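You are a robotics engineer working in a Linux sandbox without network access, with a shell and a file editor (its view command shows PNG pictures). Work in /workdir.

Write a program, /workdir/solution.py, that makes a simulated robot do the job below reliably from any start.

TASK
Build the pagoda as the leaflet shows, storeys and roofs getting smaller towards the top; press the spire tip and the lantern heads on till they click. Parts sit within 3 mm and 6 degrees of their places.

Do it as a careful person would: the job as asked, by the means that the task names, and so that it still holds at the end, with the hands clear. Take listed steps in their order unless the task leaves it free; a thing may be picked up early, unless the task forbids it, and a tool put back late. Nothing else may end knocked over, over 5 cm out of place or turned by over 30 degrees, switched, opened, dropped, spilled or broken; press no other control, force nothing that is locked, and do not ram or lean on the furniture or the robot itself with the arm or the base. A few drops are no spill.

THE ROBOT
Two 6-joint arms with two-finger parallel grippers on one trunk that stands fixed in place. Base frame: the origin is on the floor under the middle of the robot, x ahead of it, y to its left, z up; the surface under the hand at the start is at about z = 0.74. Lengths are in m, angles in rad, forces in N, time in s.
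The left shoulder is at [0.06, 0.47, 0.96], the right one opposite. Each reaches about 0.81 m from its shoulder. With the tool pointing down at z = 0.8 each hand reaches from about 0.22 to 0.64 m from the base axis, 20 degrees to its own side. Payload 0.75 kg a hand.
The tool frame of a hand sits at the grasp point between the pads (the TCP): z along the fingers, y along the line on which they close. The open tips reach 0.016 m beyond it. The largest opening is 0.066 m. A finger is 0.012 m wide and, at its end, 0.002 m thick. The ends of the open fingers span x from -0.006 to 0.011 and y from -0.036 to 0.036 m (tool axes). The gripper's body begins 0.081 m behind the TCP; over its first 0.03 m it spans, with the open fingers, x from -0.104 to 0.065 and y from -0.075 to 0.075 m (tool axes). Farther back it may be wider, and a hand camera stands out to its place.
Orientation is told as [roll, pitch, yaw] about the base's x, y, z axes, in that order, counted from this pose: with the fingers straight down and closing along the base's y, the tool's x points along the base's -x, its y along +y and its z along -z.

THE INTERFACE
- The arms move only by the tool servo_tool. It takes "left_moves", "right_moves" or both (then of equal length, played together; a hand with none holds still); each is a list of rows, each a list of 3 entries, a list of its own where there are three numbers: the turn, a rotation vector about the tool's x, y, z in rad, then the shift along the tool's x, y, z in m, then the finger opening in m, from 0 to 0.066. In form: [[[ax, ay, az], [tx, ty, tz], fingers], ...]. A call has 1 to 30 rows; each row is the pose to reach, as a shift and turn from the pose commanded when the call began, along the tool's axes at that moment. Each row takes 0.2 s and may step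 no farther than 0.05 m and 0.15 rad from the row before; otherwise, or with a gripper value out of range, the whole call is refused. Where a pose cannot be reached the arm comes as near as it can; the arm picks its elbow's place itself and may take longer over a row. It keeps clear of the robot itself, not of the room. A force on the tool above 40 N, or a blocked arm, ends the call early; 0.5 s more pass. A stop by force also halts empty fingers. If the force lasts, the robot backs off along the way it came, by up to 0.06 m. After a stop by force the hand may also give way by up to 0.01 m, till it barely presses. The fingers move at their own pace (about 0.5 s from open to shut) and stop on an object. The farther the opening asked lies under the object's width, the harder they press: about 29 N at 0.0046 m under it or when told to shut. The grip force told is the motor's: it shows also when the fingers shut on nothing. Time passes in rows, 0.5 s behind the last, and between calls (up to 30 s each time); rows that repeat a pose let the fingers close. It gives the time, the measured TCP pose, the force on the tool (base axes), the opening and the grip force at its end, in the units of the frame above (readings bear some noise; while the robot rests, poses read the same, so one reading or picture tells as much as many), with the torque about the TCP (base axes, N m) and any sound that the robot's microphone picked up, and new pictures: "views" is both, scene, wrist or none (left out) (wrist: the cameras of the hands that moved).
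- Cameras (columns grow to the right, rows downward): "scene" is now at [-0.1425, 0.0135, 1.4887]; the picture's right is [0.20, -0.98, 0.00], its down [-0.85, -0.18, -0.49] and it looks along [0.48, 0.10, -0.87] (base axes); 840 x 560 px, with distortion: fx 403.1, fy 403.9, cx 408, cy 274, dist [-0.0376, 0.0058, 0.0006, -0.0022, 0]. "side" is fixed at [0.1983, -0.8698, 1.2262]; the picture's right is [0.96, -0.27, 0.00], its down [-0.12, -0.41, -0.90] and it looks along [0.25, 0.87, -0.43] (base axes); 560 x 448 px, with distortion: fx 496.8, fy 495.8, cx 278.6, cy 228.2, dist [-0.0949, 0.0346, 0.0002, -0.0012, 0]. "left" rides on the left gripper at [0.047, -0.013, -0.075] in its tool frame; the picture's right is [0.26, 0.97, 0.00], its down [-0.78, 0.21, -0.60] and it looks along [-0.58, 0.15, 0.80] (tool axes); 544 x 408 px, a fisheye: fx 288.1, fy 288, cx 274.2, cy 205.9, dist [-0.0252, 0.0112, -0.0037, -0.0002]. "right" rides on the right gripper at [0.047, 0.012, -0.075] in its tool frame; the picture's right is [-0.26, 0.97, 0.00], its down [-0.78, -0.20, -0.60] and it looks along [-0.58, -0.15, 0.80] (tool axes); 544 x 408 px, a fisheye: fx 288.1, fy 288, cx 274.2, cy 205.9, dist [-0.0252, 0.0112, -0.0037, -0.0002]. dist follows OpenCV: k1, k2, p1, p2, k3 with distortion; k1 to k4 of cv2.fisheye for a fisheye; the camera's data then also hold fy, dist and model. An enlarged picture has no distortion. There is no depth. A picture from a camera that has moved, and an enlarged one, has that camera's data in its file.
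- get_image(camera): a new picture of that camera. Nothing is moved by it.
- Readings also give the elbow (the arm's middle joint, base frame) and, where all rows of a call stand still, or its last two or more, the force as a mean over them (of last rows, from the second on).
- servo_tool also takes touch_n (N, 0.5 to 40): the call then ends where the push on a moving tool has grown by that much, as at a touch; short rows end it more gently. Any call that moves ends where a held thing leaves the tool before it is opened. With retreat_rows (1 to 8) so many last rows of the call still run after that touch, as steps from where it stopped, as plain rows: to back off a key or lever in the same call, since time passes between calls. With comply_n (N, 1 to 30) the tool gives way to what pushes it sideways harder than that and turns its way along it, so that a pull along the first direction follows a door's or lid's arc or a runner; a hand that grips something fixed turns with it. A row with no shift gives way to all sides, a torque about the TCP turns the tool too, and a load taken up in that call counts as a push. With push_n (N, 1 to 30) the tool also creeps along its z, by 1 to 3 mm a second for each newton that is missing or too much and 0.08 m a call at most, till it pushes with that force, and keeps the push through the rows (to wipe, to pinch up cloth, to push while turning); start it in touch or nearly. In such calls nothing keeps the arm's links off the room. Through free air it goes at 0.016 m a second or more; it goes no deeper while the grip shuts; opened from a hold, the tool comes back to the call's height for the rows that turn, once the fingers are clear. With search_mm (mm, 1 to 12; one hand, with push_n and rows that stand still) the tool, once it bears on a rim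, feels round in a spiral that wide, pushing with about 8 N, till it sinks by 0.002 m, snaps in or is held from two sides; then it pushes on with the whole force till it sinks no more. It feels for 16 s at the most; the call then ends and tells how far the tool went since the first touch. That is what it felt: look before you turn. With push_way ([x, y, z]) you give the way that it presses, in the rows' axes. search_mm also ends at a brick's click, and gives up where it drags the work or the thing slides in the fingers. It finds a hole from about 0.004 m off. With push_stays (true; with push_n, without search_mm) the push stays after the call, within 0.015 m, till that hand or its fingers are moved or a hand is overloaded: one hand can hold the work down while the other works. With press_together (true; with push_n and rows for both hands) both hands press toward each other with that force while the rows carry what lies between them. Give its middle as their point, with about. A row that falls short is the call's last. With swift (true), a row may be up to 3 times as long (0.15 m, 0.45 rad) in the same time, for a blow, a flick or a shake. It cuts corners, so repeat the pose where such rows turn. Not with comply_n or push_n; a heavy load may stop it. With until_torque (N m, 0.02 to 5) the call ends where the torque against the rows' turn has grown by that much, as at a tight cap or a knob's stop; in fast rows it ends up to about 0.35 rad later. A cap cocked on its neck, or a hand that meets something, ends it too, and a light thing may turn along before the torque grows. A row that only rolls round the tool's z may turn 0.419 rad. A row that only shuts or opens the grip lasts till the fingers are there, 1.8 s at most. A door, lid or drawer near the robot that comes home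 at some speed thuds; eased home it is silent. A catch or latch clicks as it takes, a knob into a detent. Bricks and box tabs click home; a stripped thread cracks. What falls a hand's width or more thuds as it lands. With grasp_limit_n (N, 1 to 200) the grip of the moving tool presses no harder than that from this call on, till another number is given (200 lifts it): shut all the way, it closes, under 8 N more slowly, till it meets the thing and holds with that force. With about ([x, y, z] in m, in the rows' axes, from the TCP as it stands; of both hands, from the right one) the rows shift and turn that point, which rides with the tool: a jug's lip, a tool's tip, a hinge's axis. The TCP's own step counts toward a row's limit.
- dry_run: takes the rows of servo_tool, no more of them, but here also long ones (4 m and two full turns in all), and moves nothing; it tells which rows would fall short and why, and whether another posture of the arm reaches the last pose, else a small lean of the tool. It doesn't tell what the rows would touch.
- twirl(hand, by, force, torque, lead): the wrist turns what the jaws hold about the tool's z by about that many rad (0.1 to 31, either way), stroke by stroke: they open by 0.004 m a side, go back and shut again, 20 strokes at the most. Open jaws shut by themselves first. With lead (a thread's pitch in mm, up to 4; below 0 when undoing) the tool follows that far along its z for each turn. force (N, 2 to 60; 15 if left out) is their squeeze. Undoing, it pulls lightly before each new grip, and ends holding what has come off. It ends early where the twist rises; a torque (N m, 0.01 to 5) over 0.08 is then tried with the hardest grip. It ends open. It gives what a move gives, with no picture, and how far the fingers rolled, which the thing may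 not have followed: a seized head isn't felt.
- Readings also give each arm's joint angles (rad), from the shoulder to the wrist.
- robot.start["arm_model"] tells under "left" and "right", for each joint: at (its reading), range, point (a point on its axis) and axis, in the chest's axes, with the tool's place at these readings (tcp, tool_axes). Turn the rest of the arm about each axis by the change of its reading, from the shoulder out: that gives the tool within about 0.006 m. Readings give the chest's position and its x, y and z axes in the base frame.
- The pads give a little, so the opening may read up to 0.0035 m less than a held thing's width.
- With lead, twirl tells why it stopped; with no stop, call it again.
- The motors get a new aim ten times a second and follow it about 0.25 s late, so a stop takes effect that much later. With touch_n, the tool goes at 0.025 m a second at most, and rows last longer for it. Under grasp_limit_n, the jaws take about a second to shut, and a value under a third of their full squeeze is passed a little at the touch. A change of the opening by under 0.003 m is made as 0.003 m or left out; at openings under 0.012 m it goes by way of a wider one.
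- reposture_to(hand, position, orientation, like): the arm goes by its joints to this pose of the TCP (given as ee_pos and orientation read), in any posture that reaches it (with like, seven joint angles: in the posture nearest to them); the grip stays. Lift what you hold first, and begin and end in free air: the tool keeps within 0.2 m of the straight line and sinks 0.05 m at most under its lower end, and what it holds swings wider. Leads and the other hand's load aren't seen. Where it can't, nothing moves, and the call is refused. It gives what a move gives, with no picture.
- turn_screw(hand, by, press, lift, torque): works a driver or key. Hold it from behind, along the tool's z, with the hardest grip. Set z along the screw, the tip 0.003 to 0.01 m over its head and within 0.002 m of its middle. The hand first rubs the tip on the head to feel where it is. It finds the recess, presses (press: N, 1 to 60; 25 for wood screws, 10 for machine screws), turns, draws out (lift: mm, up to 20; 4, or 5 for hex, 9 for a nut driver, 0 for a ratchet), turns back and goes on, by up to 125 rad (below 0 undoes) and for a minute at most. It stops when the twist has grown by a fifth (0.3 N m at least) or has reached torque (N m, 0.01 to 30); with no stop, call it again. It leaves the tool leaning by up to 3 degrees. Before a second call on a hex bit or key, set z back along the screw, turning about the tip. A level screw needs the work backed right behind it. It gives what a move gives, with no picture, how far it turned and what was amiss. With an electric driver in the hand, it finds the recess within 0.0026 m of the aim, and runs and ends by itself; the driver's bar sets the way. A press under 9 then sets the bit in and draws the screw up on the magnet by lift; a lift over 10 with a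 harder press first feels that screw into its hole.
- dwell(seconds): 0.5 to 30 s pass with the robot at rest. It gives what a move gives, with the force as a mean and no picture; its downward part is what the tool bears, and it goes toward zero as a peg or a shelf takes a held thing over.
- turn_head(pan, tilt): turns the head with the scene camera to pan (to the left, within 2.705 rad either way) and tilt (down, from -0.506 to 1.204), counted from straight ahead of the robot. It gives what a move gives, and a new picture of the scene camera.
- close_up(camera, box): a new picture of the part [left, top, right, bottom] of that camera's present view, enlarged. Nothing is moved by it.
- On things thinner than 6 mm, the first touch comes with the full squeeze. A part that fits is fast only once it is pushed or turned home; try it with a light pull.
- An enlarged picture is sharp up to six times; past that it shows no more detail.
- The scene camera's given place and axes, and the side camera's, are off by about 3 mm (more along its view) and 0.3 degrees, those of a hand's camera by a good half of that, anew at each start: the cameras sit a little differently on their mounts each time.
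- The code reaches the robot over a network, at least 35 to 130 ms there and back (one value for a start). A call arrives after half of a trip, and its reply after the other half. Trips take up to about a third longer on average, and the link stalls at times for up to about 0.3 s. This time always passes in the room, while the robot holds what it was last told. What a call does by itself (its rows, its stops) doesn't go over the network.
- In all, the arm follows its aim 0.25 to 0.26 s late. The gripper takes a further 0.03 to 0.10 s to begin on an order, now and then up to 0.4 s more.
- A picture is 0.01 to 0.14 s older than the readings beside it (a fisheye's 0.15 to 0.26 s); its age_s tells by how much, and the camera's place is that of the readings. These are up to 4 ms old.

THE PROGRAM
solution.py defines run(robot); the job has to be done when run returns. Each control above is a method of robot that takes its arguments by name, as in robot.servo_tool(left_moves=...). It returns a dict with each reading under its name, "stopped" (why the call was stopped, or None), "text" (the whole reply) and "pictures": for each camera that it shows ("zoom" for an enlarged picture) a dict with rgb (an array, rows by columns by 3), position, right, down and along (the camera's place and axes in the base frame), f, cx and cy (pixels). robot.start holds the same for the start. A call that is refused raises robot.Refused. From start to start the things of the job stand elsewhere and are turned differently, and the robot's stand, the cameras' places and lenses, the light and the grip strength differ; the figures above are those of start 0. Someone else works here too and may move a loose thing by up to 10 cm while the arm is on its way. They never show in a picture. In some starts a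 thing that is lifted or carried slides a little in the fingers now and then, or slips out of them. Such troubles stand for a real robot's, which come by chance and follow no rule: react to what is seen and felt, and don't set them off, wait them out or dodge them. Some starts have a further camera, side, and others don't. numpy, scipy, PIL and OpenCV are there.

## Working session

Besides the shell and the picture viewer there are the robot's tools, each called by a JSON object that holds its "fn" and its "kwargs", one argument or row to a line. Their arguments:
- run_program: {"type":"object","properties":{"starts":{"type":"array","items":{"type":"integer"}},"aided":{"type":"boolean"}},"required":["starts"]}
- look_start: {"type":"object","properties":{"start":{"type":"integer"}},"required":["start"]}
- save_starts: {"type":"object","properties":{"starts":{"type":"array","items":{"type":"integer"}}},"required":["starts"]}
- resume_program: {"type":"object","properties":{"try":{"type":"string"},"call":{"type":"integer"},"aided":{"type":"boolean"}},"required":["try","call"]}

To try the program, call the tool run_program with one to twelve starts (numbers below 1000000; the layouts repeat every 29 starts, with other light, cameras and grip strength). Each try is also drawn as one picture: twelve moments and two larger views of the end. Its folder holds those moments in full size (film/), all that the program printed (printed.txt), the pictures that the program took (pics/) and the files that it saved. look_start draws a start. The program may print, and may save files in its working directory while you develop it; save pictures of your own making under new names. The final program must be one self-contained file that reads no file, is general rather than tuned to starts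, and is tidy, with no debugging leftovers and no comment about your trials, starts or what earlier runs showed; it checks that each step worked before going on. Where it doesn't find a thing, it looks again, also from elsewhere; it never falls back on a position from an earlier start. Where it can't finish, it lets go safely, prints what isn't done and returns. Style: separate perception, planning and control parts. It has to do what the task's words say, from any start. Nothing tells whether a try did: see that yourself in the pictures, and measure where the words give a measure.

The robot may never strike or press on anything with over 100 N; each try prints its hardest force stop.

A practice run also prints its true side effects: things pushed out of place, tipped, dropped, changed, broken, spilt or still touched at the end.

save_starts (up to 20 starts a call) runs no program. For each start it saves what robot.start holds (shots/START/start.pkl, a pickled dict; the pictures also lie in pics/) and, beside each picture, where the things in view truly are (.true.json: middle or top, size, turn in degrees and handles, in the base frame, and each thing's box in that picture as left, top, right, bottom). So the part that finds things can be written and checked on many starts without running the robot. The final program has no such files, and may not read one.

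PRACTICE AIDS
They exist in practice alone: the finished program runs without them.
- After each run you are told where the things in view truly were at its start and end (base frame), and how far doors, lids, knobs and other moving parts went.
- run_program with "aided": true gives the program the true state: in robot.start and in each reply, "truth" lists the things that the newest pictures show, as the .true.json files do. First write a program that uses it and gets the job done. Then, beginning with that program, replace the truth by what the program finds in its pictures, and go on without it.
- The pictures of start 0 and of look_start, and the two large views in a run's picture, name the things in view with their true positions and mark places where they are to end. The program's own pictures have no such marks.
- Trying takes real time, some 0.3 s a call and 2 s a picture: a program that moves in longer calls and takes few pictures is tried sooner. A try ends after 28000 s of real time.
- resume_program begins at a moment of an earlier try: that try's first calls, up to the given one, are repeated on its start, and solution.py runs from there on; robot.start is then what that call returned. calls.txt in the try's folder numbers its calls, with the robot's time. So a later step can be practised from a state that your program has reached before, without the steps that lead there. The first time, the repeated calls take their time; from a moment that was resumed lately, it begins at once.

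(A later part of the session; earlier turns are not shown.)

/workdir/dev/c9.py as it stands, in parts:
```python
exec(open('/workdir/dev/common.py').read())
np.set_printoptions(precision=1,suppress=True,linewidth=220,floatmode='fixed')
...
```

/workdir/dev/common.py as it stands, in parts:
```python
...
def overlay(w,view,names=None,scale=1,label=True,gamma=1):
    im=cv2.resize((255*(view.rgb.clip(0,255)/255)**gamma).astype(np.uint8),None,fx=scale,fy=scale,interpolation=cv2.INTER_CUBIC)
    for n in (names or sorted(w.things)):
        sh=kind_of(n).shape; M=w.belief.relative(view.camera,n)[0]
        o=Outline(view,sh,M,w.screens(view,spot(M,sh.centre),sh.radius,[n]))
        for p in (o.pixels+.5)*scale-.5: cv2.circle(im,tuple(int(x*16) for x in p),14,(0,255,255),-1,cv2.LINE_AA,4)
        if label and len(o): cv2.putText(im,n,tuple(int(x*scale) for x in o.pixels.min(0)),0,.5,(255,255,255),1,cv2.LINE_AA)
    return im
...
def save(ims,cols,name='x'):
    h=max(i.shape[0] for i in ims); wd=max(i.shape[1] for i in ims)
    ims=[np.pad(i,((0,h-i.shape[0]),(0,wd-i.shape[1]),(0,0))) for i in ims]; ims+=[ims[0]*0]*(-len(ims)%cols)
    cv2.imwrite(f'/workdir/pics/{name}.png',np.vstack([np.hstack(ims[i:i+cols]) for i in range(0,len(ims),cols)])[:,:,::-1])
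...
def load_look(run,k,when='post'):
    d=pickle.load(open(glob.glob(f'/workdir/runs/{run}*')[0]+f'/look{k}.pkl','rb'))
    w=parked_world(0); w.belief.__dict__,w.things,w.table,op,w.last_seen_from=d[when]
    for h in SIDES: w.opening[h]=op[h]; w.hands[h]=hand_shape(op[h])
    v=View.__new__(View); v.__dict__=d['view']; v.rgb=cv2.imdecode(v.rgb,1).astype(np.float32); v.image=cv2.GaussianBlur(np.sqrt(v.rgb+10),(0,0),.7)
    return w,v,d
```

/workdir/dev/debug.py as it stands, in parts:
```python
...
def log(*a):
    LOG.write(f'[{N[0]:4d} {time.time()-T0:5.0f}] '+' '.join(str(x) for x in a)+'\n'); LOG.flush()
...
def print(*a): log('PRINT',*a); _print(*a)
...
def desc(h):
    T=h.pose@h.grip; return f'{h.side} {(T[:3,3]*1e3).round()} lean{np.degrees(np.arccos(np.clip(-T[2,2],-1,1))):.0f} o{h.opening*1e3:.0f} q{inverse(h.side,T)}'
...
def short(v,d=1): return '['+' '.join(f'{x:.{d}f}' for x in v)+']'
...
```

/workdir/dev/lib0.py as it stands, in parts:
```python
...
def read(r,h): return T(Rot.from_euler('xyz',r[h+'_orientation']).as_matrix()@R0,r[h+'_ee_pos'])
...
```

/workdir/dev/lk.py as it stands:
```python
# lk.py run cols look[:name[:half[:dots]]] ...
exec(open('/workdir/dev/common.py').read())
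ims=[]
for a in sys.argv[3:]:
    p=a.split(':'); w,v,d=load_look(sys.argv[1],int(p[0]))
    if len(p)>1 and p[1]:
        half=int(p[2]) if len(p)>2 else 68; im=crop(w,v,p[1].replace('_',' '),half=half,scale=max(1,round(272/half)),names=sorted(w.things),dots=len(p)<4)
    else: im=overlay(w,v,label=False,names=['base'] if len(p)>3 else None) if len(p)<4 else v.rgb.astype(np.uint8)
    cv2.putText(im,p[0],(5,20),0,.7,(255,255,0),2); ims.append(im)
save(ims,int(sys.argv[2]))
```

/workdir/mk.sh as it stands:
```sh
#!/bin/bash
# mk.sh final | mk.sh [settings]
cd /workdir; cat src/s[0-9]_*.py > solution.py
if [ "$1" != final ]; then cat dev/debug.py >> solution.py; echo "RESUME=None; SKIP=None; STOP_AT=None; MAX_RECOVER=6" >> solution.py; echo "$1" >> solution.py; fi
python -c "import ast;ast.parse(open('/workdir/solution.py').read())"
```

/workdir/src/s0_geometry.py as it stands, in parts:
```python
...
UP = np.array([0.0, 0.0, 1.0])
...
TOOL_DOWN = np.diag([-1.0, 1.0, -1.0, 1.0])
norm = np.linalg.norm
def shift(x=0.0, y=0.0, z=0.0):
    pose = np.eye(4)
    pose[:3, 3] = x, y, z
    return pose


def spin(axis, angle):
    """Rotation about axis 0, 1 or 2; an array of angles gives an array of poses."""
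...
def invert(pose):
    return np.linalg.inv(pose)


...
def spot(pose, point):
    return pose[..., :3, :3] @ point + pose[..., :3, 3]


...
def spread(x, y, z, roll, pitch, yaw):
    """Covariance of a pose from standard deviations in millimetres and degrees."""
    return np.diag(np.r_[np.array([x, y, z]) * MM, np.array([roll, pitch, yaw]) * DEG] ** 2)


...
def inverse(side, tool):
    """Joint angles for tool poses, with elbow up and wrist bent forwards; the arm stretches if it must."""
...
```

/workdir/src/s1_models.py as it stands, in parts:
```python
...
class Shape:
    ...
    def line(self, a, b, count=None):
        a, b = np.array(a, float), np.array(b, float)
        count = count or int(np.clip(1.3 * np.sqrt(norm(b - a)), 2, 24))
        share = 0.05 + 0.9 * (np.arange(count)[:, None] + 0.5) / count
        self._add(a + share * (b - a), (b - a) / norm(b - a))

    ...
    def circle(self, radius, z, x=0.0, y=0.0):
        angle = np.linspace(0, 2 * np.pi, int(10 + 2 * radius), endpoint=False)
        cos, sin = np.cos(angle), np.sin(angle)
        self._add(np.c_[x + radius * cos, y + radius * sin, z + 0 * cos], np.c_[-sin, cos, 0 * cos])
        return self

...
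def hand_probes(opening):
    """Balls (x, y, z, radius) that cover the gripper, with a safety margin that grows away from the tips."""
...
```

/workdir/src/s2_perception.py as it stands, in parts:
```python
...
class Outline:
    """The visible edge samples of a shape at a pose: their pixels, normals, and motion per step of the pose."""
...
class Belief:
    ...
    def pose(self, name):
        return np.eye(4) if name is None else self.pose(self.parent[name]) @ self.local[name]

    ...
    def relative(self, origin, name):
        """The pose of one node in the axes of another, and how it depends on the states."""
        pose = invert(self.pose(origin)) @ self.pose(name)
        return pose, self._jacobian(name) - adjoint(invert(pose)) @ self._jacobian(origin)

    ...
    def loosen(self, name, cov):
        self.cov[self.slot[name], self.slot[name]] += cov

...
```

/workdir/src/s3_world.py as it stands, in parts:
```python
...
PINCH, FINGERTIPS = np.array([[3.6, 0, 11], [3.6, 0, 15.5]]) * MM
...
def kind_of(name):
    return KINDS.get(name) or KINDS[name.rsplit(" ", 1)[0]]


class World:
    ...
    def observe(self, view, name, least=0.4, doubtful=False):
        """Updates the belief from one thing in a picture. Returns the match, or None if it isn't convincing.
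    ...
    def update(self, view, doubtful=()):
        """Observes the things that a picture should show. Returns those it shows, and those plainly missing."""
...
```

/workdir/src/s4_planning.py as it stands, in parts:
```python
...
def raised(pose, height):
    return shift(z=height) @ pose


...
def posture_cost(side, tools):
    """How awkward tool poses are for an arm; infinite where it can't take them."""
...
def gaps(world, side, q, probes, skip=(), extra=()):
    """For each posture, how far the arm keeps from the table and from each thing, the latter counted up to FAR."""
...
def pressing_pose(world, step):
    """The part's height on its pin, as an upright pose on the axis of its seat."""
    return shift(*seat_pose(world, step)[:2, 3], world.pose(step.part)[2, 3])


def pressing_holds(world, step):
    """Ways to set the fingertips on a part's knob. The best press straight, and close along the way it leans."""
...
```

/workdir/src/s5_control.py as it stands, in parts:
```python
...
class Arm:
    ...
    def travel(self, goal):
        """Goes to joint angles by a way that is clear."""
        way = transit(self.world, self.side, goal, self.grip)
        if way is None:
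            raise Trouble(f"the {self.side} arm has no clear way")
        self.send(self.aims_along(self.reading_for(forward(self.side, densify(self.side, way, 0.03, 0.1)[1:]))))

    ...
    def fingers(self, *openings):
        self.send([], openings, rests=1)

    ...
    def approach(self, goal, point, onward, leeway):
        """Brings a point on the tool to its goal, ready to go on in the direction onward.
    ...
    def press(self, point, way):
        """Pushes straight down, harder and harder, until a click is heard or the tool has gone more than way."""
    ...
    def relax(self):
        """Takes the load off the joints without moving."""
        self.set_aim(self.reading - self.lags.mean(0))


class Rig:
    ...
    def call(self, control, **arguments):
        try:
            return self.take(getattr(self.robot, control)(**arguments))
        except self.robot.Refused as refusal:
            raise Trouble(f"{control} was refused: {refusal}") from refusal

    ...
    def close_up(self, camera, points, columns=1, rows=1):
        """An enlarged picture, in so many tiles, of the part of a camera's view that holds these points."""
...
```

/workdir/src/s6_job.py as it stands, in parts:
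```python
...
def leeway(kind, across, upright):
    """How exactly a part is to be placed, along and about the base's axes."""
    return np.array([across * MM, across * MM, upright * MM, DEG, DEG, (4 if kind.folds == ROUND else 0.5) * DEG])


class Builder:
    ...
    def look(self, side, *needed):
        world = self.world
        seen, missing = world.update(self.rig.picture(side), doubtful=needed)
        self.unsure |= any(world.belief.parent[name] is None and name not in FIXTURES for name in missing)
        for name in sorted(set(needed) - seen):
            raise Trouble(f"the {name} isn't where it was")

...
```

```bash
cd /workdir; for r in 012 013 014; do echo == $r; grep -A14 "MOUNT head" runs/${r}_start24/log.txt | grep -v "look[0-9]* " | cut -c1-700 | head -14; done
```

```text
== 012
== 013
== 014
[ 159   307] MOUNT head 1 left [331. 211. 796.] lean15 o36 q[-0.84  0.5   1.82  0.17  1.04  0.51]
[ 170   331]   approach up [-0.3 -0.6 -4.1] in [0.6 0.6 -0.2] [-0.1 -0.8 0.2] [-0.3 0.1 0.2] tilt [-0.2 0.4 -0.2]
[ 174   336]   lower [-0.5 0.5 -12.2]5 [-0.6 0.8 -11.0]6 [-0.8 1.0 -10.5]10 [-0.9 1.2 -9.7]9 tilt [0.3 0.4 -0.1]
[ 178   343]   end mount w 0.036 truth err None on base [-61.8 -67.7 38.5 -0.1 0.0]
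[ 180   350] PICK head 2 right [ 324. -155.  765.] lean30 o36 q[ 1.01  0.8   1.45 -0.28  1.35 -0.45]
[ 187   362]   approach up [4.1 -5.0 -7.4] in [0.4 -0.4 0.4] tilt [-0.1 -0.0 -0.1]
[ 189   364]   grasp off(tool) [-0.1 0.1 1.8 0.0 0.0 -0.0]
[ 190   367]   end pick w 0.0228 truth err None on base 
[ 190   368] MOUNT head 2 right [345.  87. 795.] lean30 o36 q[1.   0.91 1.1  0.47 0.77 2.17]
[ 204   399]   approach up [6.0 -1.3 -2.9] in [-0.9 1.8 1.5] [0.6 0.9 0.8] [0.6 0.1 0.7] [0.5 0.3 0.4] tilt [0.2 -0.1 -0.2]
[ 207   402]   lower [-2.5 -0.7 -12.4]5 [-1.6 -1.8 -12.5]3 [-1.2 -2.1 -11.5]6 tilt [-0.6 0.3 0.2]
[ 221   422]   approach up [1.3 -4.0 -11.8] in [-0.7 -2.8 -6.2] [-2.4 -0.5 -5.2] [-5.3 1.0 -1.5] [7.7 -0.3 6.3] [-0.5 1.3 2.1] [1.7 1.1 4.7] tilt [0.7 -0.0 -0.2]
[ 225   427]   lower [2.3 -0.5 -7.2]5 [2.7 -0.1 -2.9]5 [2.4 -0.9 -2.3]6 [2.8 -1.5 -2.1]5 tilt [-0.2 -0.3 -0.2]
[ 227   431] REPLY None ['heard: thud, thud']grep: runs/012_start24/log.txt: No such file or directory
grep: runs/013_start24/log.txt: No such file or directory
```

```bash
cd /workdir; python dev/lk.py 020_start1 3 2 8 31 37 42 43
```

```text
(no output)
```

View /workdir/pics/x.png

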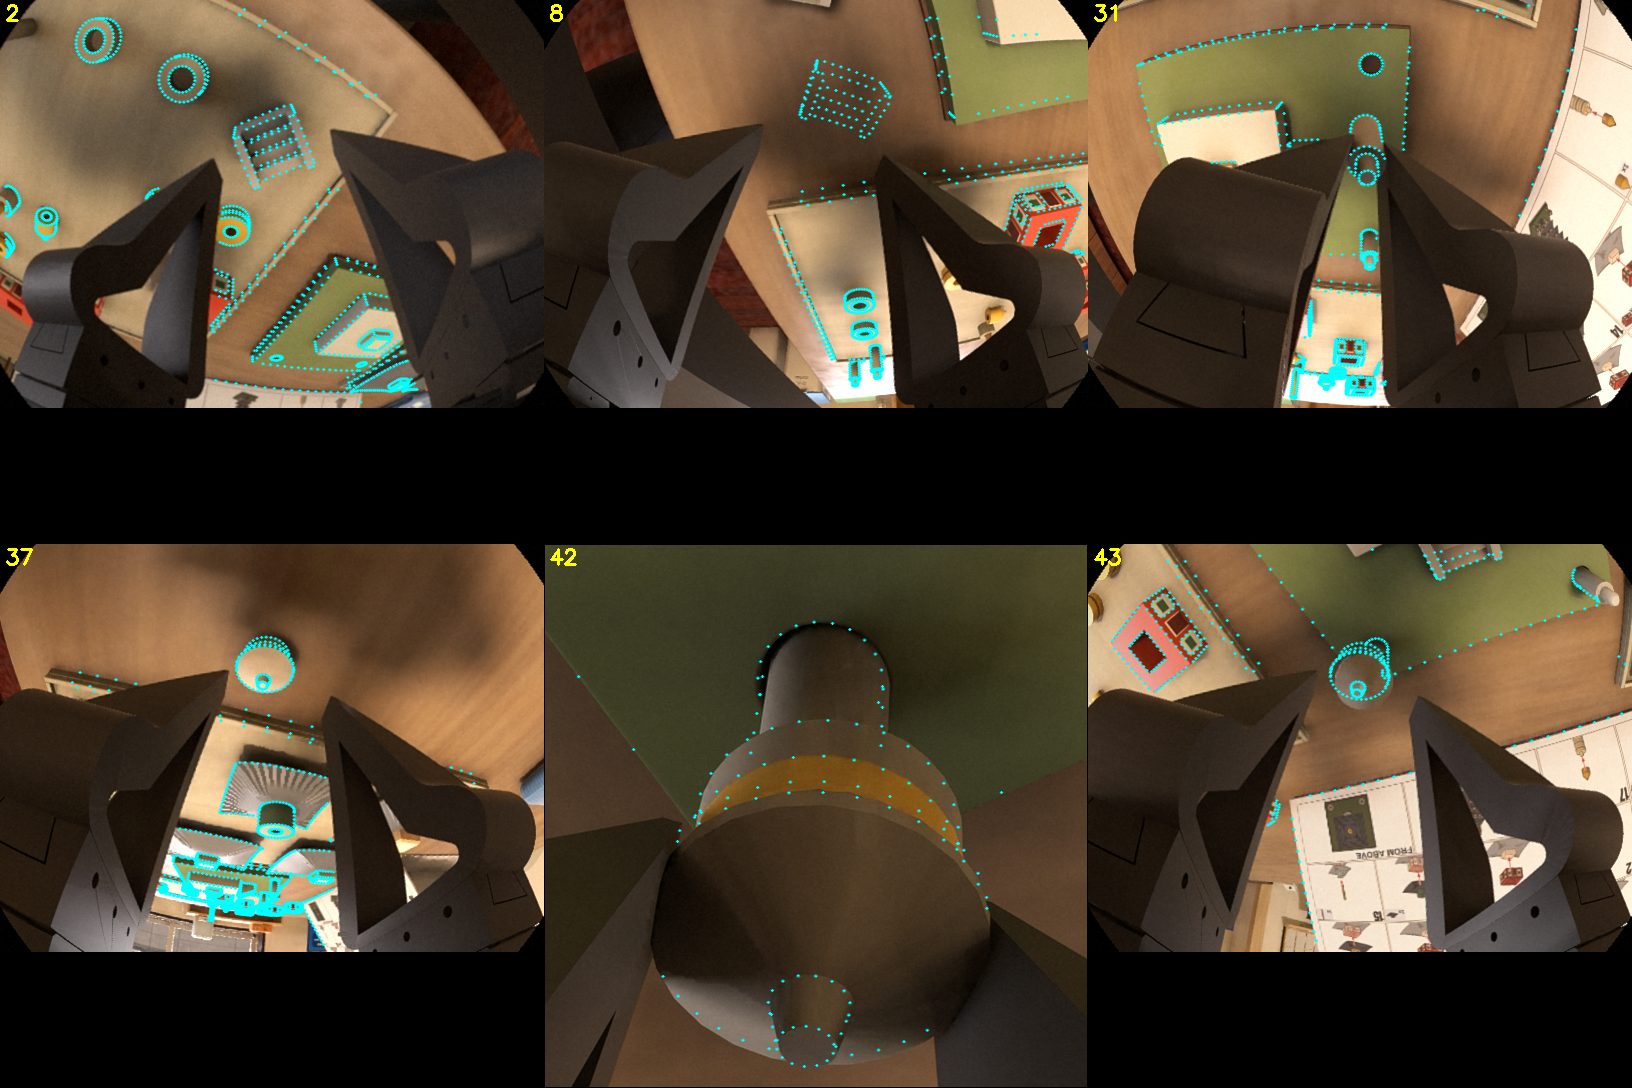

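```bash
cd /workdir; cat > dev/x5.py <<'E'
def SETUP(b):
    w=b.world; name='head 1'; step=[s for s in b.steps if s.part==name][0]; arm=b.arms['left']
    def rel(n):
        P=invert(w.pose('base')@shift(-.062,-.068,.006 if 'post' in n else .036))@w.pose(n); return n+short(P[:3,3]*1e3)+short(np.degrees(P[:2,2]))
    def free():
        for n in('head 1','post 1'): w.belief.loosen(n,spread(1,1,1,3,3,1))
    def side_view(way,tag):
        side='left'; P=w.pose('post 1')[:3,3]+[0,0,.03]
        tools=(shift(*P)@spin(2,np.arange(24)[:,None]*np.pi/12)@spin(1,np.array([-1.2,-1.0,-.8,.8,1.0,1.2,1.4,1.57]))@TOOL_DOWN@shift(.005,0,-.04)).reshape(-1,4,4)
        cam=tools@w.belief.local[side]; d=P-cam[:,:3,3]; d/=norm(d,axis=1)[:,None]
        ok=np.isfinite(posture_cost(side,tools))&(gaps(w,side,inverse(side,tools),hand_probes(.066)).min(1)>.008)
        k=np.argmax(np.where(ok,abs(d@way),-9))
        arm.grip=.066; arm.travel(inverse(side,tools[k])); free(); b.look(side); zoom(tag+short(d[k]))
    def zoom(tag):
        P=w.pose('post 1')[:3,3]+[0,0,.03]
        w.update(b.rig.close_up('left',np.array([P+[x,y,h] for x in(-.015,.015) for y in(-.015,.015) for h in(-.028,.028)]))); log('ZOOM',LOOK[0],tag,rel('post 1'),rel('head 1'))
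    def build():
        Y=np.array([0,1.,0]); X=np.array([1.,0,0])
        side_view(Y,'first'); b.rig.call('dwell',seconds=10); free(); zoom('dwell')
        hold=pressing_holds(w,step)[0]; log(desc(hold),(hold.pose@hold.grip)[:3,1])
        tool=lambda h,s=0:shift(s,0,h)@pressing_pose(w,step)@hold.grip
        for s in (0,-.004):
            arm.grip=.02; arm.travel(inverse('left',tool(.022))); b.look('left'); arm.line(tool(.009)); arm.approach(tool(-.001,s),FINGERTIPS,-UP,leeway(kind_of(name),.6,1)); arm.relax()
            zoom('open'); arm.fingers(.016,.011,.0065,.0065); log('w',w.opening['left']); free(); b.look('left'); zoom('shut')
            arm.fingers(.011,.015,.02); free(); b.look('left'); zoom('opened'); arm.line(raised(arm.tool,.025),stride=.006); side_view(Y,'after')
    b.build=build; b.finish=lambda:0
E
./mk.sh "RESUME='/workdir/runs/020_start24/state198.pkl'
$(cat dev/x5.py)"; sed -n '196,200p' runs/020_start24/calls.txt | cut -c1-150
```

```text
196 292.7 s close_up
197 292.8 s close_up
198 292.9 s close_up
199 299.6 s servo_tool
200 301.8 s servo_tool
```

{"fn": "resume_program", "kwargs": {
  "try": "020_start24",
  "call": 198,
  "aided": true
}}

```text
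start 24: the program ran to its end; ended at 379 s after 52 calls; force stops 0; side effects: none; picture: runs/021_start24/film.png
truly, at the start (base frame, m): pagoda base middle [0.405, 0.164, 0.76], turned -83.0 degrees; stone stairs middle [0.28, 0.0, 0.761], turned -90.0 degrees; first storey middle [0.5, -0.17, 0.758], turned -90.0 degrees; first roof middle [0.516, 0.334, 0.762], turned -176.0 degrees; second storey middle [0.425, 0.0, 0.758], turned -90.0 degrees; second roof middle [0.379, 0.358, 0.762], turned -92.0 degrees; third storey middle [0.425, -0.085, 0.758], turned -90.0 degrees; third roof middle [0.558, 0.5, 0.762], turned 9.0 degrees; fourth storey middle [0.491, -0.018, 0.758], turned 56.0 degrees; fourth roof middle [0.308, 0.51, 0.762], turned -92.0 degrees; fifth storey middle [0.599, -0.12, 0.752], turned -4.0 degrees; fifth roof middle [0.416, 0.592, 0.759], turned -119.0 degrees; spire middle [0.425, -0.175, 0.777], turned -90.0 degrees; spire ring middle [0.398, -0.258, 0.746], turned 136.0 degrees; spire ring middle [0.35, -0.055, 0.752], turned -90.0 degrees; spire ring middle [0.364, -0.106, 0.752], turned -5.0 degrees
truly, at the end (base frame, m): pagoda base middle [0.406, 0.164, 0.76], turned -83.0 degrees; stone stairs middle [0.376, 0.16, 0.761], turned -83.0 degrees; first storey middle [0.5, -0.17, 0.758], turned -90.0 degrees; first roof middle [0.516, 0.334, 0.762], turned -176.0 degrees; second storey middle [0.425, 0.0, 0.758], turned -90.0 degrees; second roof middle [0.379, 0.358, 0.762], turned -92.0 degrees; third storey middle [0.425, -0.085, 0.758], turned -90.0 degrees; third roof middle [0.558, 0.5, 0.762], turned 9.0 degrees; fourth storey middle [0.491, -0.018, 0.758], turned 56.0 degrees; fourth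 roof middle [0.308, 0.51, 0.762], turned -92.0 degrees; fifth storey middle [0.599, -0.12, 0.752], turned -4.0 degrees; fifth roof middle [0.416, 0.592, 0.759], turned -119.0 degrees; spire middle [0.425, -0.175, 0.777], turned -90.0 degrees; spire ring middle [0.398, -0.258, 0.746], turned 136.0 degrees; spire ring middle [0.35, -0.055, 0.752], turned -90.0 degrees; spire ring middle [0.364, -0.106, 0.752], turned -5.0 degrees
calls 250 looks 19 real 296s cpu 8s
```

```bash
cd /workdir; grep -v "look[0-9]* " runs/021_start24/log.txt | cut -c1-250; python dev/lk.py 021 4 2 3 5 7 9 11 15 19
```

```text
[ 202   234] ZOOM 2 first[0.2 1.0 -0.1] post 1[-0.3 0.3 -0.4][-6.8 2.2] head 1[0.4 0.3 1.3][0.2 -3.2]
[ 204   241] ZOOM 3 dwell post 1[0.4 0.0 -0.2][-7.4 2.1] head 1[0.4 0.2 1.4][0.1 -2.9]
[ 204   241] left [335. 220. 813.] lean0 o20 q[-0.74  0.34  2.    0.    0.8  -0.52] [0.22 0.98 0.  ]
[ 213   251]   approach up [-0.3 0.2 -3.6] [1.8 -1.6 1.6] [0.2 0.0 -0.1] n 5 tilt [-0.2 0.0 -0.2]
[ 215   252] ZOOM 5 open post 1[0.3 0.1 -0.2][-7.4 2.1] head 1[-0.1 0.6 1.3][0.2 -2.9]
[ 216   254] w 0.007
[ 218   256] ZOOM 7 shut post 1[0.3 0.1 -0.3][-7.4 2.1] head 1[-1.9 2.1 0.3][-5.5 -4.4]
[ 221   260] ZOOM 9 opened post 1[0.3 0.1 -0.3][-7.4 2.1] head 1[0.2 1.7 -0.4][-2.8 -3.9]
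[ 226   268] ZOOM 11 after[0.2 1.0 -0.1] post 1[0.5 1.3 -0.4][-7.7 -0.5] head 1[0.1 0.6 0.9][0.4 -3.2]
[ 237   279]   approach up [-0.4 -0.2 -3.0] [1.5 -0.3 1.3] [-0.1 0.8 -0.9] [-0.1 -0.0 -0.2] n 7 tilt [0.1 0.1 0.2]
[ 239   280] ZOOM 13 open post 1[0.5 1.4 -0.4][-7.7 -0.5] head 1[-0.3 0.8 0.9][0.4 -3.2]
[ 240   282] w 0.006
[ 242   284] ZOOM 15 shut post 1[0.5 1.4 -0.4][-7.7 -0.5] head 1[-1.9 2.4 -0.5][-5.0 -2.3]
[ 245   288] ZOOM 17 opened post 1[0.5 1.4 -0.4][-7.7 -0.5] head 1[0.0 1.8 -0.6][-2.6 -3.7]
[ 250   296] ZOOM 19 after[0.2 1.0 -0.1] post 1[1.1 1.2 -0.4][-7.7 -0.6] head 1[-0.2 0.5 0.8][0.3 -3.0]
[ 250   296] PRINT calls 250 looks 19 real 296s cpu 8s
```

View /workdir/pics/x.png

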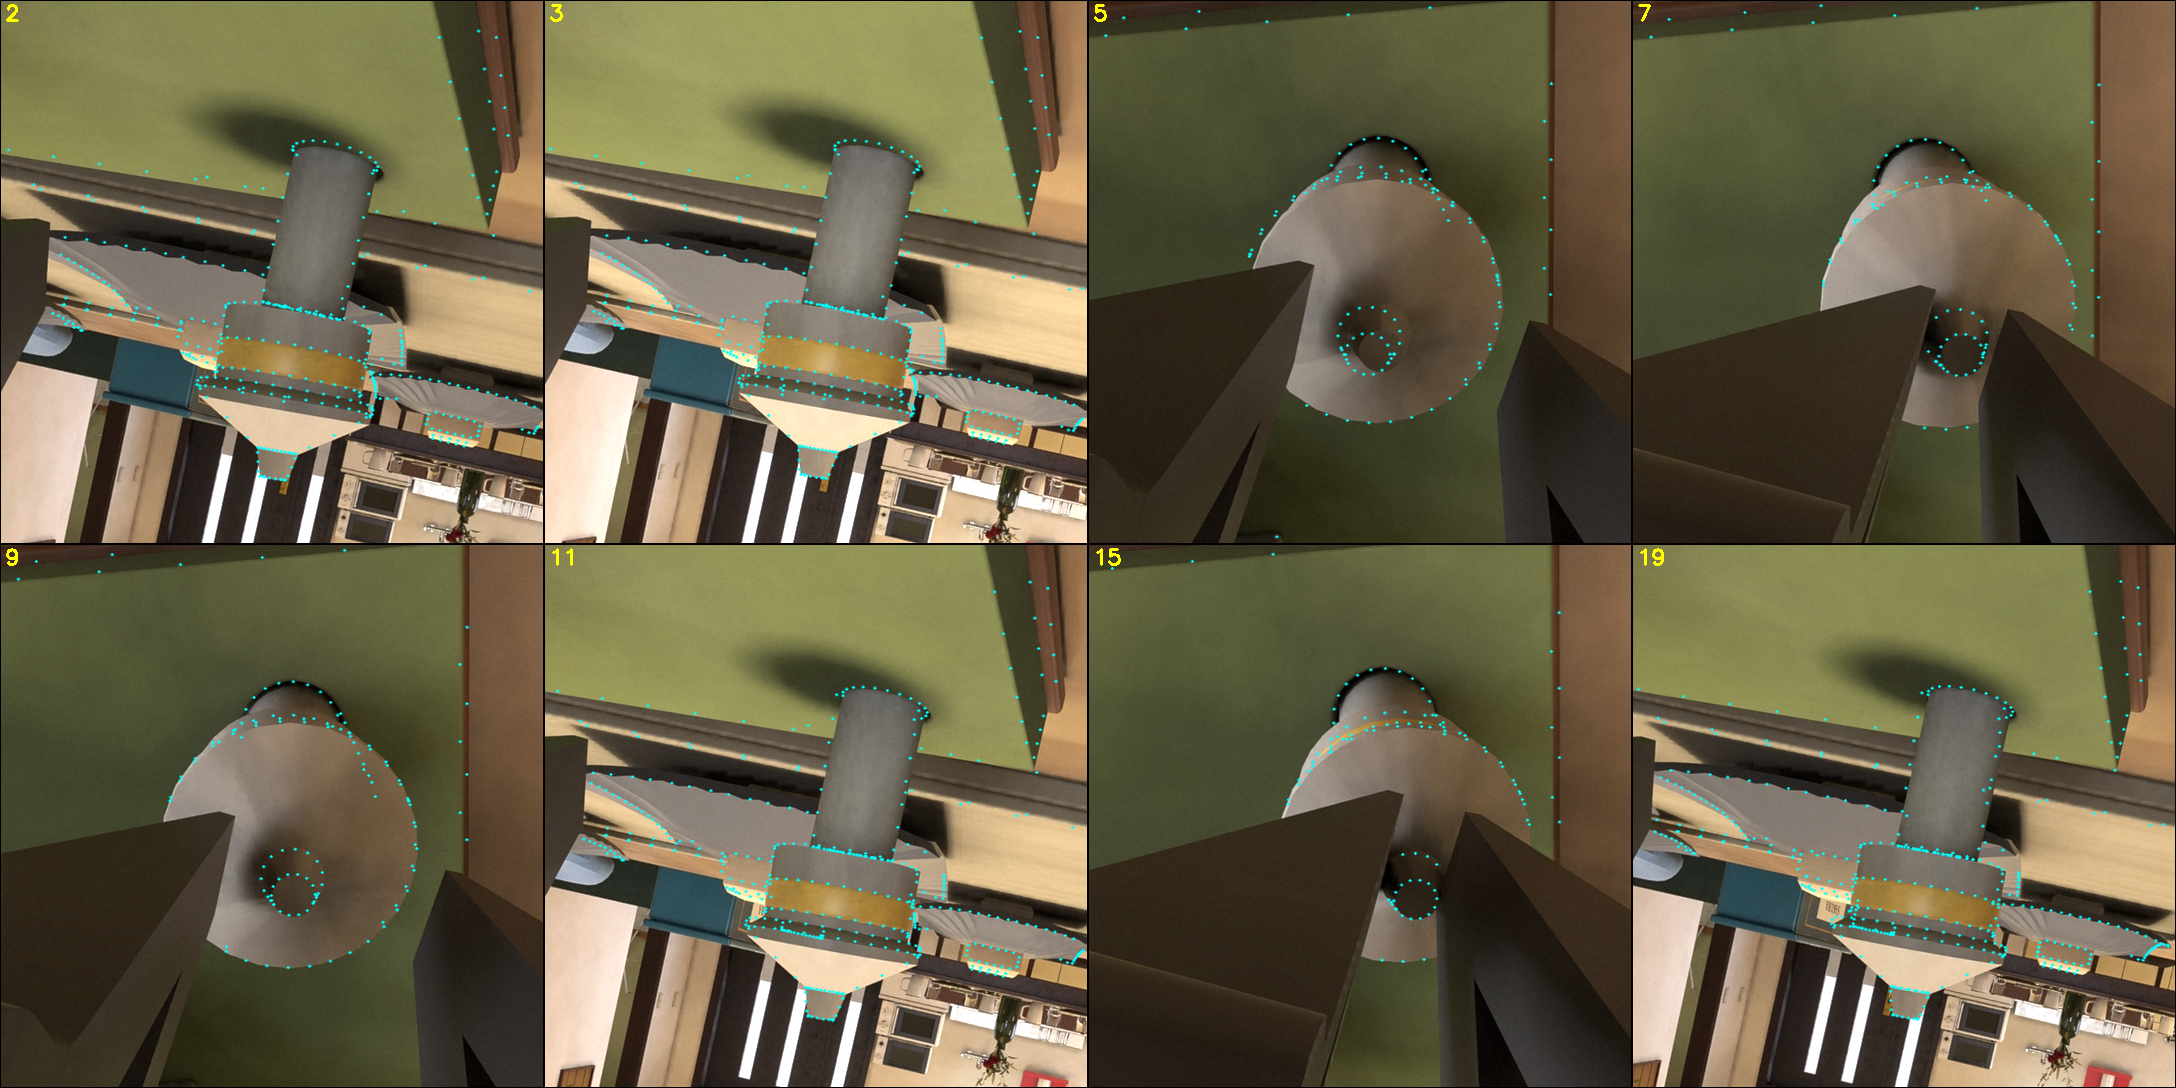

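```bash
cd /workdir; cat > dev/c10.py <<'E'
exec(open('/workdir/dev/common.py').read())
ims=[]
for k in map(int,sys.argv[3:]):
    w,v,d=load_look(sys.argv[1],k); s=v.camera; n=sys.argv[2].replace('_',' ')
    im=overlay(w,v,label=False,names=[n],scale=1)
    M=w.belief.relative(s,s+' hand')[0]; o=Outline(v,w.hands[s],M,[])
    for p in o.pixels: cv2.circle(im,tuple(int(x*16) for x in p),24,(255,255,0),-1,cv2.LINE_AA,4)
    H=invert(w.pose(s+' hand')); print(k,'open',w.opening[s],'knob in tool',spot(H@w.pose(n),np.array([0,0,kind_of(n).knob*1e-3]))*1e3,'tips in base',spot(invert(w.pose('base'))@w.pose(s+' hand'),FINGERTIPS)*1e3)
    ims.append(im)
save(ims,3)
E
python dev/c10.py 021 head_1 5 7 9 13 15 17
```

```text
5 open 0.0204 knob in tool [ 3.576 -3.775 15.171] tips in base [-65.627 -67.145  56.017]
7 open 0.007 knob in tool [ 4.261 -0.18  16.549] tips in base [-65.677 -66.678  56.186]
9 open 0.0199 knob in tool [ 3.639 -3.401 17.042] tips in base [-65.886 -66.434  56.137]
13 open 0.0199 knob in tool [ 0.072 -3.181 15.397] tips in base [-66.352 -70.529  55.769]
15 open 0.006 knob in tool [-0.006  0.218 17.054] tips in base [-66.529 -69.796  55.95 ]
17 open 0.0199 knob in tool [ 0.395 -3.152 17.044] tips in base [-66.886 -69.411  55.926]
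```

```bash
cd /workdir; cat > dev/c11.py <<'E'
exec(open('/workdir/dev/common.py').read())
run,n=sys.argv[1],sys.argv[2].replace('_',' ')
for k in range(int(sys.argv[3]),int(sys.argv[4])+1):
    w,v,d=load_look(run,k)
    if n not in w.things or v.focal[0]<500: continue
    w.belief.loosen(n,spread(1,1,1,3,3,1)); m=w.observe(v,n)
    P=invert(w.pose('base')@shift(-.062 if '1' in n else .062,-.068,.036))@w.pose(n)
    print(k,d['n'],v.camera,m and round(m.support,2),P[:3,3]*1e3,np.degrees(P[:2,2]))
E
python dev/c11.py 020_start3 head_1 28 50;  python dev/c11.py 020_start24 head_1 28 53; python dev/c11.py 020_start24 head_2 58 66
```

```text
32 173 left 0.51 [-2.266  4.64  14.844] [ 0.25  -0.937]
34 190 left 0.57 [1.549 0.375 3.692] [-1.753  1.695]
36 193 left 0.62 [ 1.42  -0.057  3.788] [-1.609  2.448]
37 209 scene 0.71 [ 0.29  -0.323  3.25 ] [-0.54   0.886]
39 213 left 0.66 [ 1.162 -0.679  2.988] [-1.203  1.909]
40 235 scene 0.74 [-0.657 -0.301  2.597] [2.566 4.26 ]
42 239 left 0.66 [-0.492 -0.145  2.747] [3.11  3.558]
43 276 scene 0.72 [-0.905  0.25   2.461] [-0.546  1.174]
45 280 left 0.75 [-0.582 -0.841  1.383] [1.579 2.333]
46 319 scene 0.74 [-0.861  0.131  2.362] [-0.605  0.991]
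48 323 left 0.58 [1.188 0.563 0.964] [-1.218  0.377]
50 351 left 0.64 [1.676 3.605 1.023] [1.052 5.873]
29 159 left 0.76 [0.19  1.666 3.751] [-9.945  5.385]
31 162 left 0.62 [0.437 1.954 3.677] [-10.51    5.064]
33 188 left 0.71 [ 1.025  1.87  -0.154] [-4.392 -3.274]
34 198 scene 0.75 [0.319 1.416 0.179] [-4.162 -1.915]
36 202 left 0.74 [1.171 1.763 0.437] [-5.147 -3.567]
38 214 left 0.78 [1.229 1.564 0.733] [-5.255 -3.543]
39 224 scene 0.75 [0.509 1.082 0.649] [-4.19  -2.134]
41 228 left 0.66 [0.76 1.72 0.52] [-3.98  -3.844]
43 240 left 0.73 [0.696 1.519 0.331] [-3.714 -3.429]
44 250 scene 0.73 [0.345 1.158 0.355] [-4.165 -2.033]
46 254 left 0.69 [0.891 1.746 0.498] [-4.678 -4.131]
48 264 left 0.72 [ 0.81   1.57  -0.075] [-4.091 -3.279]
49 274 scene 0.74 [0.311 1.26  0.178] [-3.963 -1.959]
51 278 left 0.74 [1.004 1.498 0.076] [-4.477 -3.01 ]
53 288 left 0.7 [ 1.085  1.481 -0.084] [-4.367 -2.534]
58 308 right 0.77 [ 0.337 -3.356 16.257] [0.02  1.125]
60 322 right 0.8 [-0.203 -0.695  5.617] [ 0.468 -1.73 ]
62 329 left 0.7 [ 1.128 -0.113  5.317] [-2.686 -2.899]
64 354 left 0.71 [ 1.091  0.125 -0.648] [-3.268  0.609]
65 364 scene 0.73 [-0.025  0.16   0.133] [-2.252  0.81 ]
```

```bash
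cd /workdir; python - <<'E'
s=open('dev/x5.py').read()
s=s.replace("for n in('head 1','post 1'): w.belief.loosen","for n in('head 1',): w.belief.loosen")
a=s.index("    def build():")
s=s[:a]+'''    def build():
        global HARDEST
        Y=np.array([0,1.,0]); X=np.array([1.,0,0])
        side_view(Y,'first')
        hold=pressing_holds(w,step)[0]; log(desc(hold),(hold.pose@hold.grip)[:3,1])
        tool=lambda h,s=0:shift(s,0,h)@pressing_pose(w,step)@hold.grip
        for HARDEST in (10,20,30):
            arm.grip=.02; arm.travel(inverse('left',tool(.022))); free(); b.look('left'); zoom('top'); arm.line(tool(.009)); arm.approach(tool(0),FINGERTIPS,-UP,leeway(kind_of(name),.6,1)); arm.relax()
            arm.fingers(.016,.011,.0065,.0065); b.rig.clicked=False
            try: arm.press(FINGERTIPS,.008)
            except Trouble as t: log(t)
            arm.relax(); arm.fingers(.011,.015,.02); arm.line(raised(arm.tool,.025),stride=.006); free(); b.look('left'); zoom('top'); side_view(Y,'after')
    b.build=build; b.finish=lambda:0
'''
open('dev/x6.py','w').write(s)
E
./mk.sh "RESUME='/workdir/runs/020_start24/state198.pkl'
$(cat dev/x6.py)"
```

```text
(no output)
```

{"fn": "resume_program", "kwargs": {
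  "try": "020_start24",
  "call": 198,
  "aided": true
}}

```text
start 24: the program ran to its end; ended at 436 s after 101 calls; force stops 0; side effects: none; picture: runs/022_start24/film.png
truly, at the start (base frame, m): pagoda base middle [0.405, 0.164, 0.76], turned -83.0 degrees; stone stairs middle [0.28, 0.0, 0.761], turned -90.0 degrees; first storey middle [0.5, -0.17, 0.758], turned -90.0 degrees; first roof middle [0.516, 0.334, 0.762], turned -176.0 degrees; second storey middle [0.425, 0.0, 0.758], turned -90.0 degrees; second roof middle [0.379, 0.358, 0.762], turned -92.0 degrees; third storey middle [0.425, -0.085, 0.758], turned -90.0 degrees; third roof middle [0.558, 0.5, 0.762], turned 9.0 degrees; fourth storey middle [0.491, -0.018, 0.758], turned 56.0 degrees; fourth roof middle [0.308, 0.51, 0.762], turned -92.0 degrees; fifth storey middle [0.599, -0.12, 0.752], turned -4.0 degrees; fifth roof middle [0.416, 0.592, 0.759], turned -119.0 degrees; spire middle [0.425, -0.175, 0.777], turned -90.0 degrees; spire ring middle [0.398, -0.258, 0.746], turned 136.0 degrees; spire ring middle [0.35, -0.055, 0.752], turned -90.0 degrees; spire ring middle [0.364, -0.106, 0.752], turned -5.0 degrees
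truly, at the end (base frame, m): pagoda base middle [0.406, 0.164, 0.76], turned -83.0 degrees; stone stairs middle [0.376, 0.16, 0.761], turned -83.0 degrees; first storey middle [0.5, -0.17, 0.758], turned -90.0 degrees; first roof middle [0.516, 0.334, 0.762], turned -176.0 degrees; second storey middle [0.425, 0.0, 0.758], turned -90.0 degrees; second roof middle [0.379, 0.358, 0.762], turned -92.0 degrees; third storey middle [0.425, -0.085, 0.758], turned -90.0 degrees; third roof middle [0.558, 0.5, 0.762], turned 9.0 degrees; fourth storey middle [0.491, -0.018, 0.758], turned 56.0 degrees; fourth roof middle [0.308, 0.51, 0.762], turned -92.0 degrees; fifth storey middle [0.599, -0.12, 0.752], turned -4.0 degrees; fifth roof middle [0.416, 0.592, 0.759], turned -119.0 degrees; spire middle [0.425, -0.175, 0.777], turned -90.0 degrees; spire ring middle [0.398, -0.258, 0.746], turned 136.0 degrees; spire ring middle [0.35, -0.055, 0.752], turned -90.0 degrees; spire ring middle [0.364, -0.106, 0.752], turned -5.0 degrees
calls 299 looks 20 real 149s cpu 8s
```

```bash
cd /workdir; grep -v "look[0-9]* " runs/022_start24/log.txt | cut -c1-450
```

```text
[ 202     9] ZOOM 2 first[0.2 1.0 -0.1] post 1[-0.2 0.2 0.0][-0.3 -0.0] head 1[0.7 0.4 1.0][-0.1 -3.0]
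[ 202     9] left [334. 216. 813.] lean0 o20 q[-0.75  0.35  2.    0.    0.8  -0.26] [0.47 0.88 0.  ]
[ 206    17] ZOOM 4 top post 1[-0.2 0.2 0.0][-0.3 -0.0] head 1[0.8 1.6 0.1][-3.9 -3.7]
[ 210    20]   approach up [0.1 0.4 -2.6] [0.3 -0.1 -0.3] n 3 tilt [0.2 -0.1 0.0]
[ 218    28]   press w7.7 [[1.3 -1.2 0.1 2 -2 0] [0.3 -0.2 -0.3 1 -1 2] [-0.8 0.8 -1.0 -1 0 3] [-0.5 0.6 -1.4 2 -2 6] [-0.3 1.4 -2.0 -1 1 9] [0.1 1.1 -2.3 0 0 10]]
[ 223    34] ZOOM 6 top post 1[-0.2 0.2 0.0][-0.3 -0.0] head 1[0.3 1.6 -0.5][-1.7 -2.2]
[ 227    42] ZOOM 8 after[0.2 1.0 -0.1] post 1[-0.2 0.3 -0.3][-0.3 0.1] head 1[0.3 0.4 0.7][2.0 -0.8]
[ 231    50] ZOOM 10 top post 1[-0.2 0.3 -0.3][-0.3 0.1] head 1[0.3 1.5 -0.3][-1.7 -2.2]
[ 235    53]   approach up [-0.3 -0.0 -3.7] [-0.3 -0.2 -0.3] n 3 tilt [0.1 -0.2 -0.2]
[ 250    77]   press w7.7 [[-0.4 -0.4 -0.0 1 -2 1] [-0.4 -0.4 -0.1 2 -1 3] [-0.1 0.0 -0.2 -2 1 5] [-0.0 -0.1 -0.5 1 -1 8] [-0.8 0.8 -0.9 -1 0 8] [-0.2 0.3 -0.9 2 -2 11] [-0.1 0.7 -1.3 1 0 15] [-0.4 0.7 -1.5 -1 0 18] [0.1 0.3 -1.8 3 -2 20] [-0.0 0.1 -2.0 1 0 21] [-0.8 0.3 -1.7 -1 0 16] [-0.6 0.2 -1.7 -1 0 15] [0.1 -0.2 -1.7 2 -2 10]]
[ 255    83] ZOOM 12 top post 1[-0.2 0.3 -0.3][-0.3 0.1] head 1[0.0 1.4 -0.6][-1.0 -1.8]
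[ 259    91] ZOOM 14 after[0.2 1.0 -0.1] post 1[-0.2 0.2 -0.5][-0.3 0.2] head 1[-0.2 0.3 0.5][3.0 -0.5]
[ 263    98] ZOOM 16 top post 1[-0.2 0.2 -0.4][-0.3 0.2] head 1[-0.1 1.3 -0.4][-0.9 -1.6]
[ 269   102]   approach up [-0.7 0.2 -3.5] [0.1 -0.9 0.6] [-0.1 0.4 0.1] n 5 tilt [-0.0 -0.2 -0.4]
[ 290   136]   press w7.4 [[1.1 -1.4 -0.0 0 -1 1] [0.7 -1.1 -0.0 0 0 2] [0.3 -0.9 -0.4 0 0 6] [0.7 0.2 -0.6 1 -1 7] [0.2 0.7 -0.9 0 0 10] [-0.3 0.8 -1.0 2 -2 10] [-1.1 1.1 -1.4 -1 0 15] [-1.0 0.9 -1.4 2 -1 16] [-0.0 0.3 -1.8 3 -3 19] [-0.2 0.0 -1.9 0 -1 21] [-0.3 0.1 -2.0 3 -2 23] [0.1 -0.5 -2.5 2 -2 28] [-0.5 0.2 -2.5 2 -4 29] [-0.2 0.5 -2.5 0 -1 30] [-0.3 0.6 -2.7 -1 1 33] [-0.7 0.5 -2.6 0 -1 26] [0.4 0.2 -2.2 2 -2 18] [0.4 0.2 -2.1 0 -1 13] [1
[ 295   141] ZOOM 18 top post 1[-0.2 0.2 -0.4][-0.3 0.2] head 1[0.0 1.4 -0.7][-0.9 -1.9]
[ 299   149] ZOOM 20 after[0.2 1.0 -0.1] post 1[-0.2 0.2 -0.5][-0.3 0.2] head 1[-0.1 -0.2 0.6][2.4 -1.1]
[ 299   149] PRINT calls 299 looks 20 real 149s cpu 8s
```

```bash
cd /workdir; cat > dev/c12.py <<'E'
import pickle,sys,glob,numpy as np
np.set_printoptions(precision=1,suppress=True,linewidth=200,floatmode='fixed',sign=' ')
C=pickle.load(open(glob.glob(f'/workdir/runs/{sys.argv[1]}*')[0]+'/calls.pkl','rb')); last={}
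for c in C:
    p=last.get(c['side']); last[c['side']]=c
    if p and 'aim' in p and 'aim' in c and int(sys.argv[2])<=c['n']<=int(sys.argv[3]):
        f=lambda v:' '.join(f'{x:6.1f}' for x in v*1e3)
        print(c['n'],c['side'][0],c['rows'],'daim',f(c['aim']-p['aim']),'| dq',f(c['q']-p['q']),'| lag',f(c['q']-c['aim']),''.join('-' if b else '+' for b in c['back']),'F',round(c['F'][2]))
E
python dev/c12.py 020_start1 228 238; echo; python dev/c12.py 020_start3 194 197; echo; python dev/c12.py 020_start24 369 372; echo;  python dev/c12.py 020_start24 144 154
```

```text
230 l 0 daim    9.6  -45.9  -10.1  -20.4    0.0   16.4 | dq    9.8  -14.4   -5.5  -18.4    3.5   15.6 | lag   -5.1   38.7   23.8    3.3   -1.5   -7.0 +----+ F -4
231 l 0 daim  -19.5   45.8    0.0   22.3  -22.3  -34.0 | dq   -9.9    9.1    2.8   19.6  -28.3  -24.9 | lag    4.6    2.0   26.6    0.6   -7.5    2.1 -+-+-- F 2
232 l 0 daim   19.4  -42.3   -1.6  -22.4   14.4   33.8 | dq    9.8   -5.2   -9.9  -22.7   15.1   24.1 | lag   -4.9   39.1   18.2    0.3   -6.8   -7.6 +---++ F -4
233 l 0 daim  -17.9   48.0   29.6   18.8  -14.7  -26.0 | dq   -5.9   17.8    4.0   14.5    2.0  -10.9 | lag    7.1    8.8   -7.3   -4.0    9.9    7.4 -+++-- F 6
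234 l 0 daim   -1.2    5.4    8.6    2.4  -22.0   -2.7 | dq   -5.8   -0.5    5.6    6.9  -27.4   -8.3 | lag    2.5    2.9  -10.3    0.6    4.5    1.9 -+++-- F 8
235 l 0 daim    0.0    5.9    3.8   -1.5    3.5   -0.0 | dq   -1.6   -1.1    3.6   -1.1   -8.6   -0.5 | lag    0.9   -4.1  -10.4    1.0   -7.6    1.4 -+++-- F 10
236 l 0 daim    0.0    5.9    3.8   -1.4    3.6   -0.0 | dq   -4.3    1.6    3.6   -3.2    2.5    1.2 | lag   -3.4   -8.4  -10.6   -0.8   -8.6    2.6 -+++-- F 10
237 l 0 daim    0.0    5.9    3.8   -1.3    3.4   -0.0 | dq   -1.6    2.1    4.4   -0.5    1.5   -1.4 | lag   -5.0  -12.2  -10.0   -0.1  -10.5    1.2 -+++-- F 13
238 l 0 daim    0.0    5.9    3.7   -1.2    3.3   -0.0 | dq   -0.5   -0.7    1.6   -1.8    8.1   -1.3 | lag   -5.5  -18.8  -12.1   -0.6   -5.8   -0.0 -+++-- F 15

194 l 5 daim    0.0   20.7   23.9   -5.6  -26.1    0.0 | dq    0.2   20.6    8.8   -3.8  -24.7    9.3 | lag    5.8    8.4    3.7    3.9   -0.3   -1.2 -++--+ F 2
195 l 0 daim   -8.1  -32.9  -20.7   21.8    3.4   16.0 | dq   -7.2   -0.2  -11.8   14.0   10.3   15.5 | lag    6.7   41.1   12.7   -3.9    6.6   -1.6 ---+++ F -4
196 l 0 daim   20.4   41.9   25.4  -21.9  -17.1  -29.4 | dq    5.8    7.7   15.0  -12.3  -25.9  -20.8 | lag   -7.9    6.9    2.3    5.6   -2.1    6.9 +++--- F 2
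197 l 0 daim    0.0    5.6    0.0    0.0   -4.3    0.0 | dq    1.3   11.1    4.0   -3.9    2.3   -2.1 | lag   -6.6   12.4    6.3    1.8    4.4    4.8 +++--- F 1

370 r 0 daim   20.9  -34.4  -22.2  -25.0    8.1  -23.2 | dq    9.2   -4.1  -12.8  -17.5    8.4  -17.9 | lag   -5.8   39.1   15.8    5.9   -0.7    2.9 +---+- F -3
371 r 0 daim  -21.1   43.7   22.4   25.2  -17.3   25.3 | dq   -9.1   12.2   10.0   11.6  -17.4   17.0 | lag    6.2    7.6    3.4   -7.6   -0.9   -5.4 -+++-+ F 2
372 r 0 daim    0.0    7.0    0.0    3.2   -3.8    0.0 | dq   -0.6   12.7    2.0    7.3    3.0    4.2 | lag    5.6   13.4    5.4   -3.5    5.8   -1.2 -+++-+ F 1

145 l 0 daim    8.6  -28.2  -23.2  -15.7    0.0   22.0 | dq   11.4   -9.1   -3.2  -13.3   -9.7   14.8 | lag   -5.6   28.2   14.7    2.1   -1.3   -5.5 +----+ F -2
146 l 0 daim  -21.9   35.6   24.7   18.3   -8.2  -22.3 | dq  -10.3   13.1    9.9   13.3   -8.8  -12.5 | lag    6.0    5.7   -0.1   -2.9   -1.9    4.3 -+++-- F 3
147 l 0 daim   21.5  -30.1  -24.1  -17.9   10.3   22.5 | dq    7.4   -3.5  -11.8   -8.2   13.7    6.8 | lag   -8.1   32.3   12.2    6.8    1.6  -11.4 +---++ F -4
148 l 0 daim  -20.1   33.9   24.2   20.5  -17.9  -24.1 | dq   -6.0    7.2   11.5   10.7  -20.8   -8.8 | lag    6.0    5.6   -0.4   -2.9   -1.4    4.0 -+++-- F 2
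149 l 0 daim    0.0    8.7    0.0    0.0  -10.6    0.0 | dq   -1.0    4.9    1.6    2.3   -5.2   -2.8 | lag    5.1    1.8    1.1   -0.6    4.0    1.2 -+++-- F 6
150 l 0 daim    0.0    3.5    1.9   -5.6   -3.4   -0.0 | dq   -0.6   -1.0    0.1   -1.7   -6.6    0.7 | lag    4.5   -2.6   -0.7    3.2    0.9    1.9 -+++-- F 8
151 l 0 daim    0.0    3.5    2.0   -5.5   -3.3   -0.0 | dq   -1.1    7.5    1.7   -4.1   -3.1   -2.3 | lag    3.3    1.4   -1.0    4.6    1.1   -0.4 -+++-- F 7
152 l 0 daim    0.0    3.5    1.9   -5.3   -3.4   -0.0 | dq    0.7    1.1    2.5   -3.0   -4.2    0.9 | lag    4.1   -0.9   -0.4    7.0    0.4    0.5 -+++-- F 8
153 l 0 daim    0.0    3.5    1.9   -5.2   -3.4   -0.0 | dq   -1.1    1.4   -0.9   -3.5    2.6    0.4 | lag    2.9   -3.0   -3.2    8.7    6.3    0.9 -+++-- F 11
154 l 0 daim    0.0    3.5    1.9   -5.1   -3.4   -0.0 | dq    0.1    0.4   -0.7   -1.8   -1.2   -0.8 | lag    3.0   -6.0   -5.8   12.0    8.6    0.2 -+++-- F 14
```

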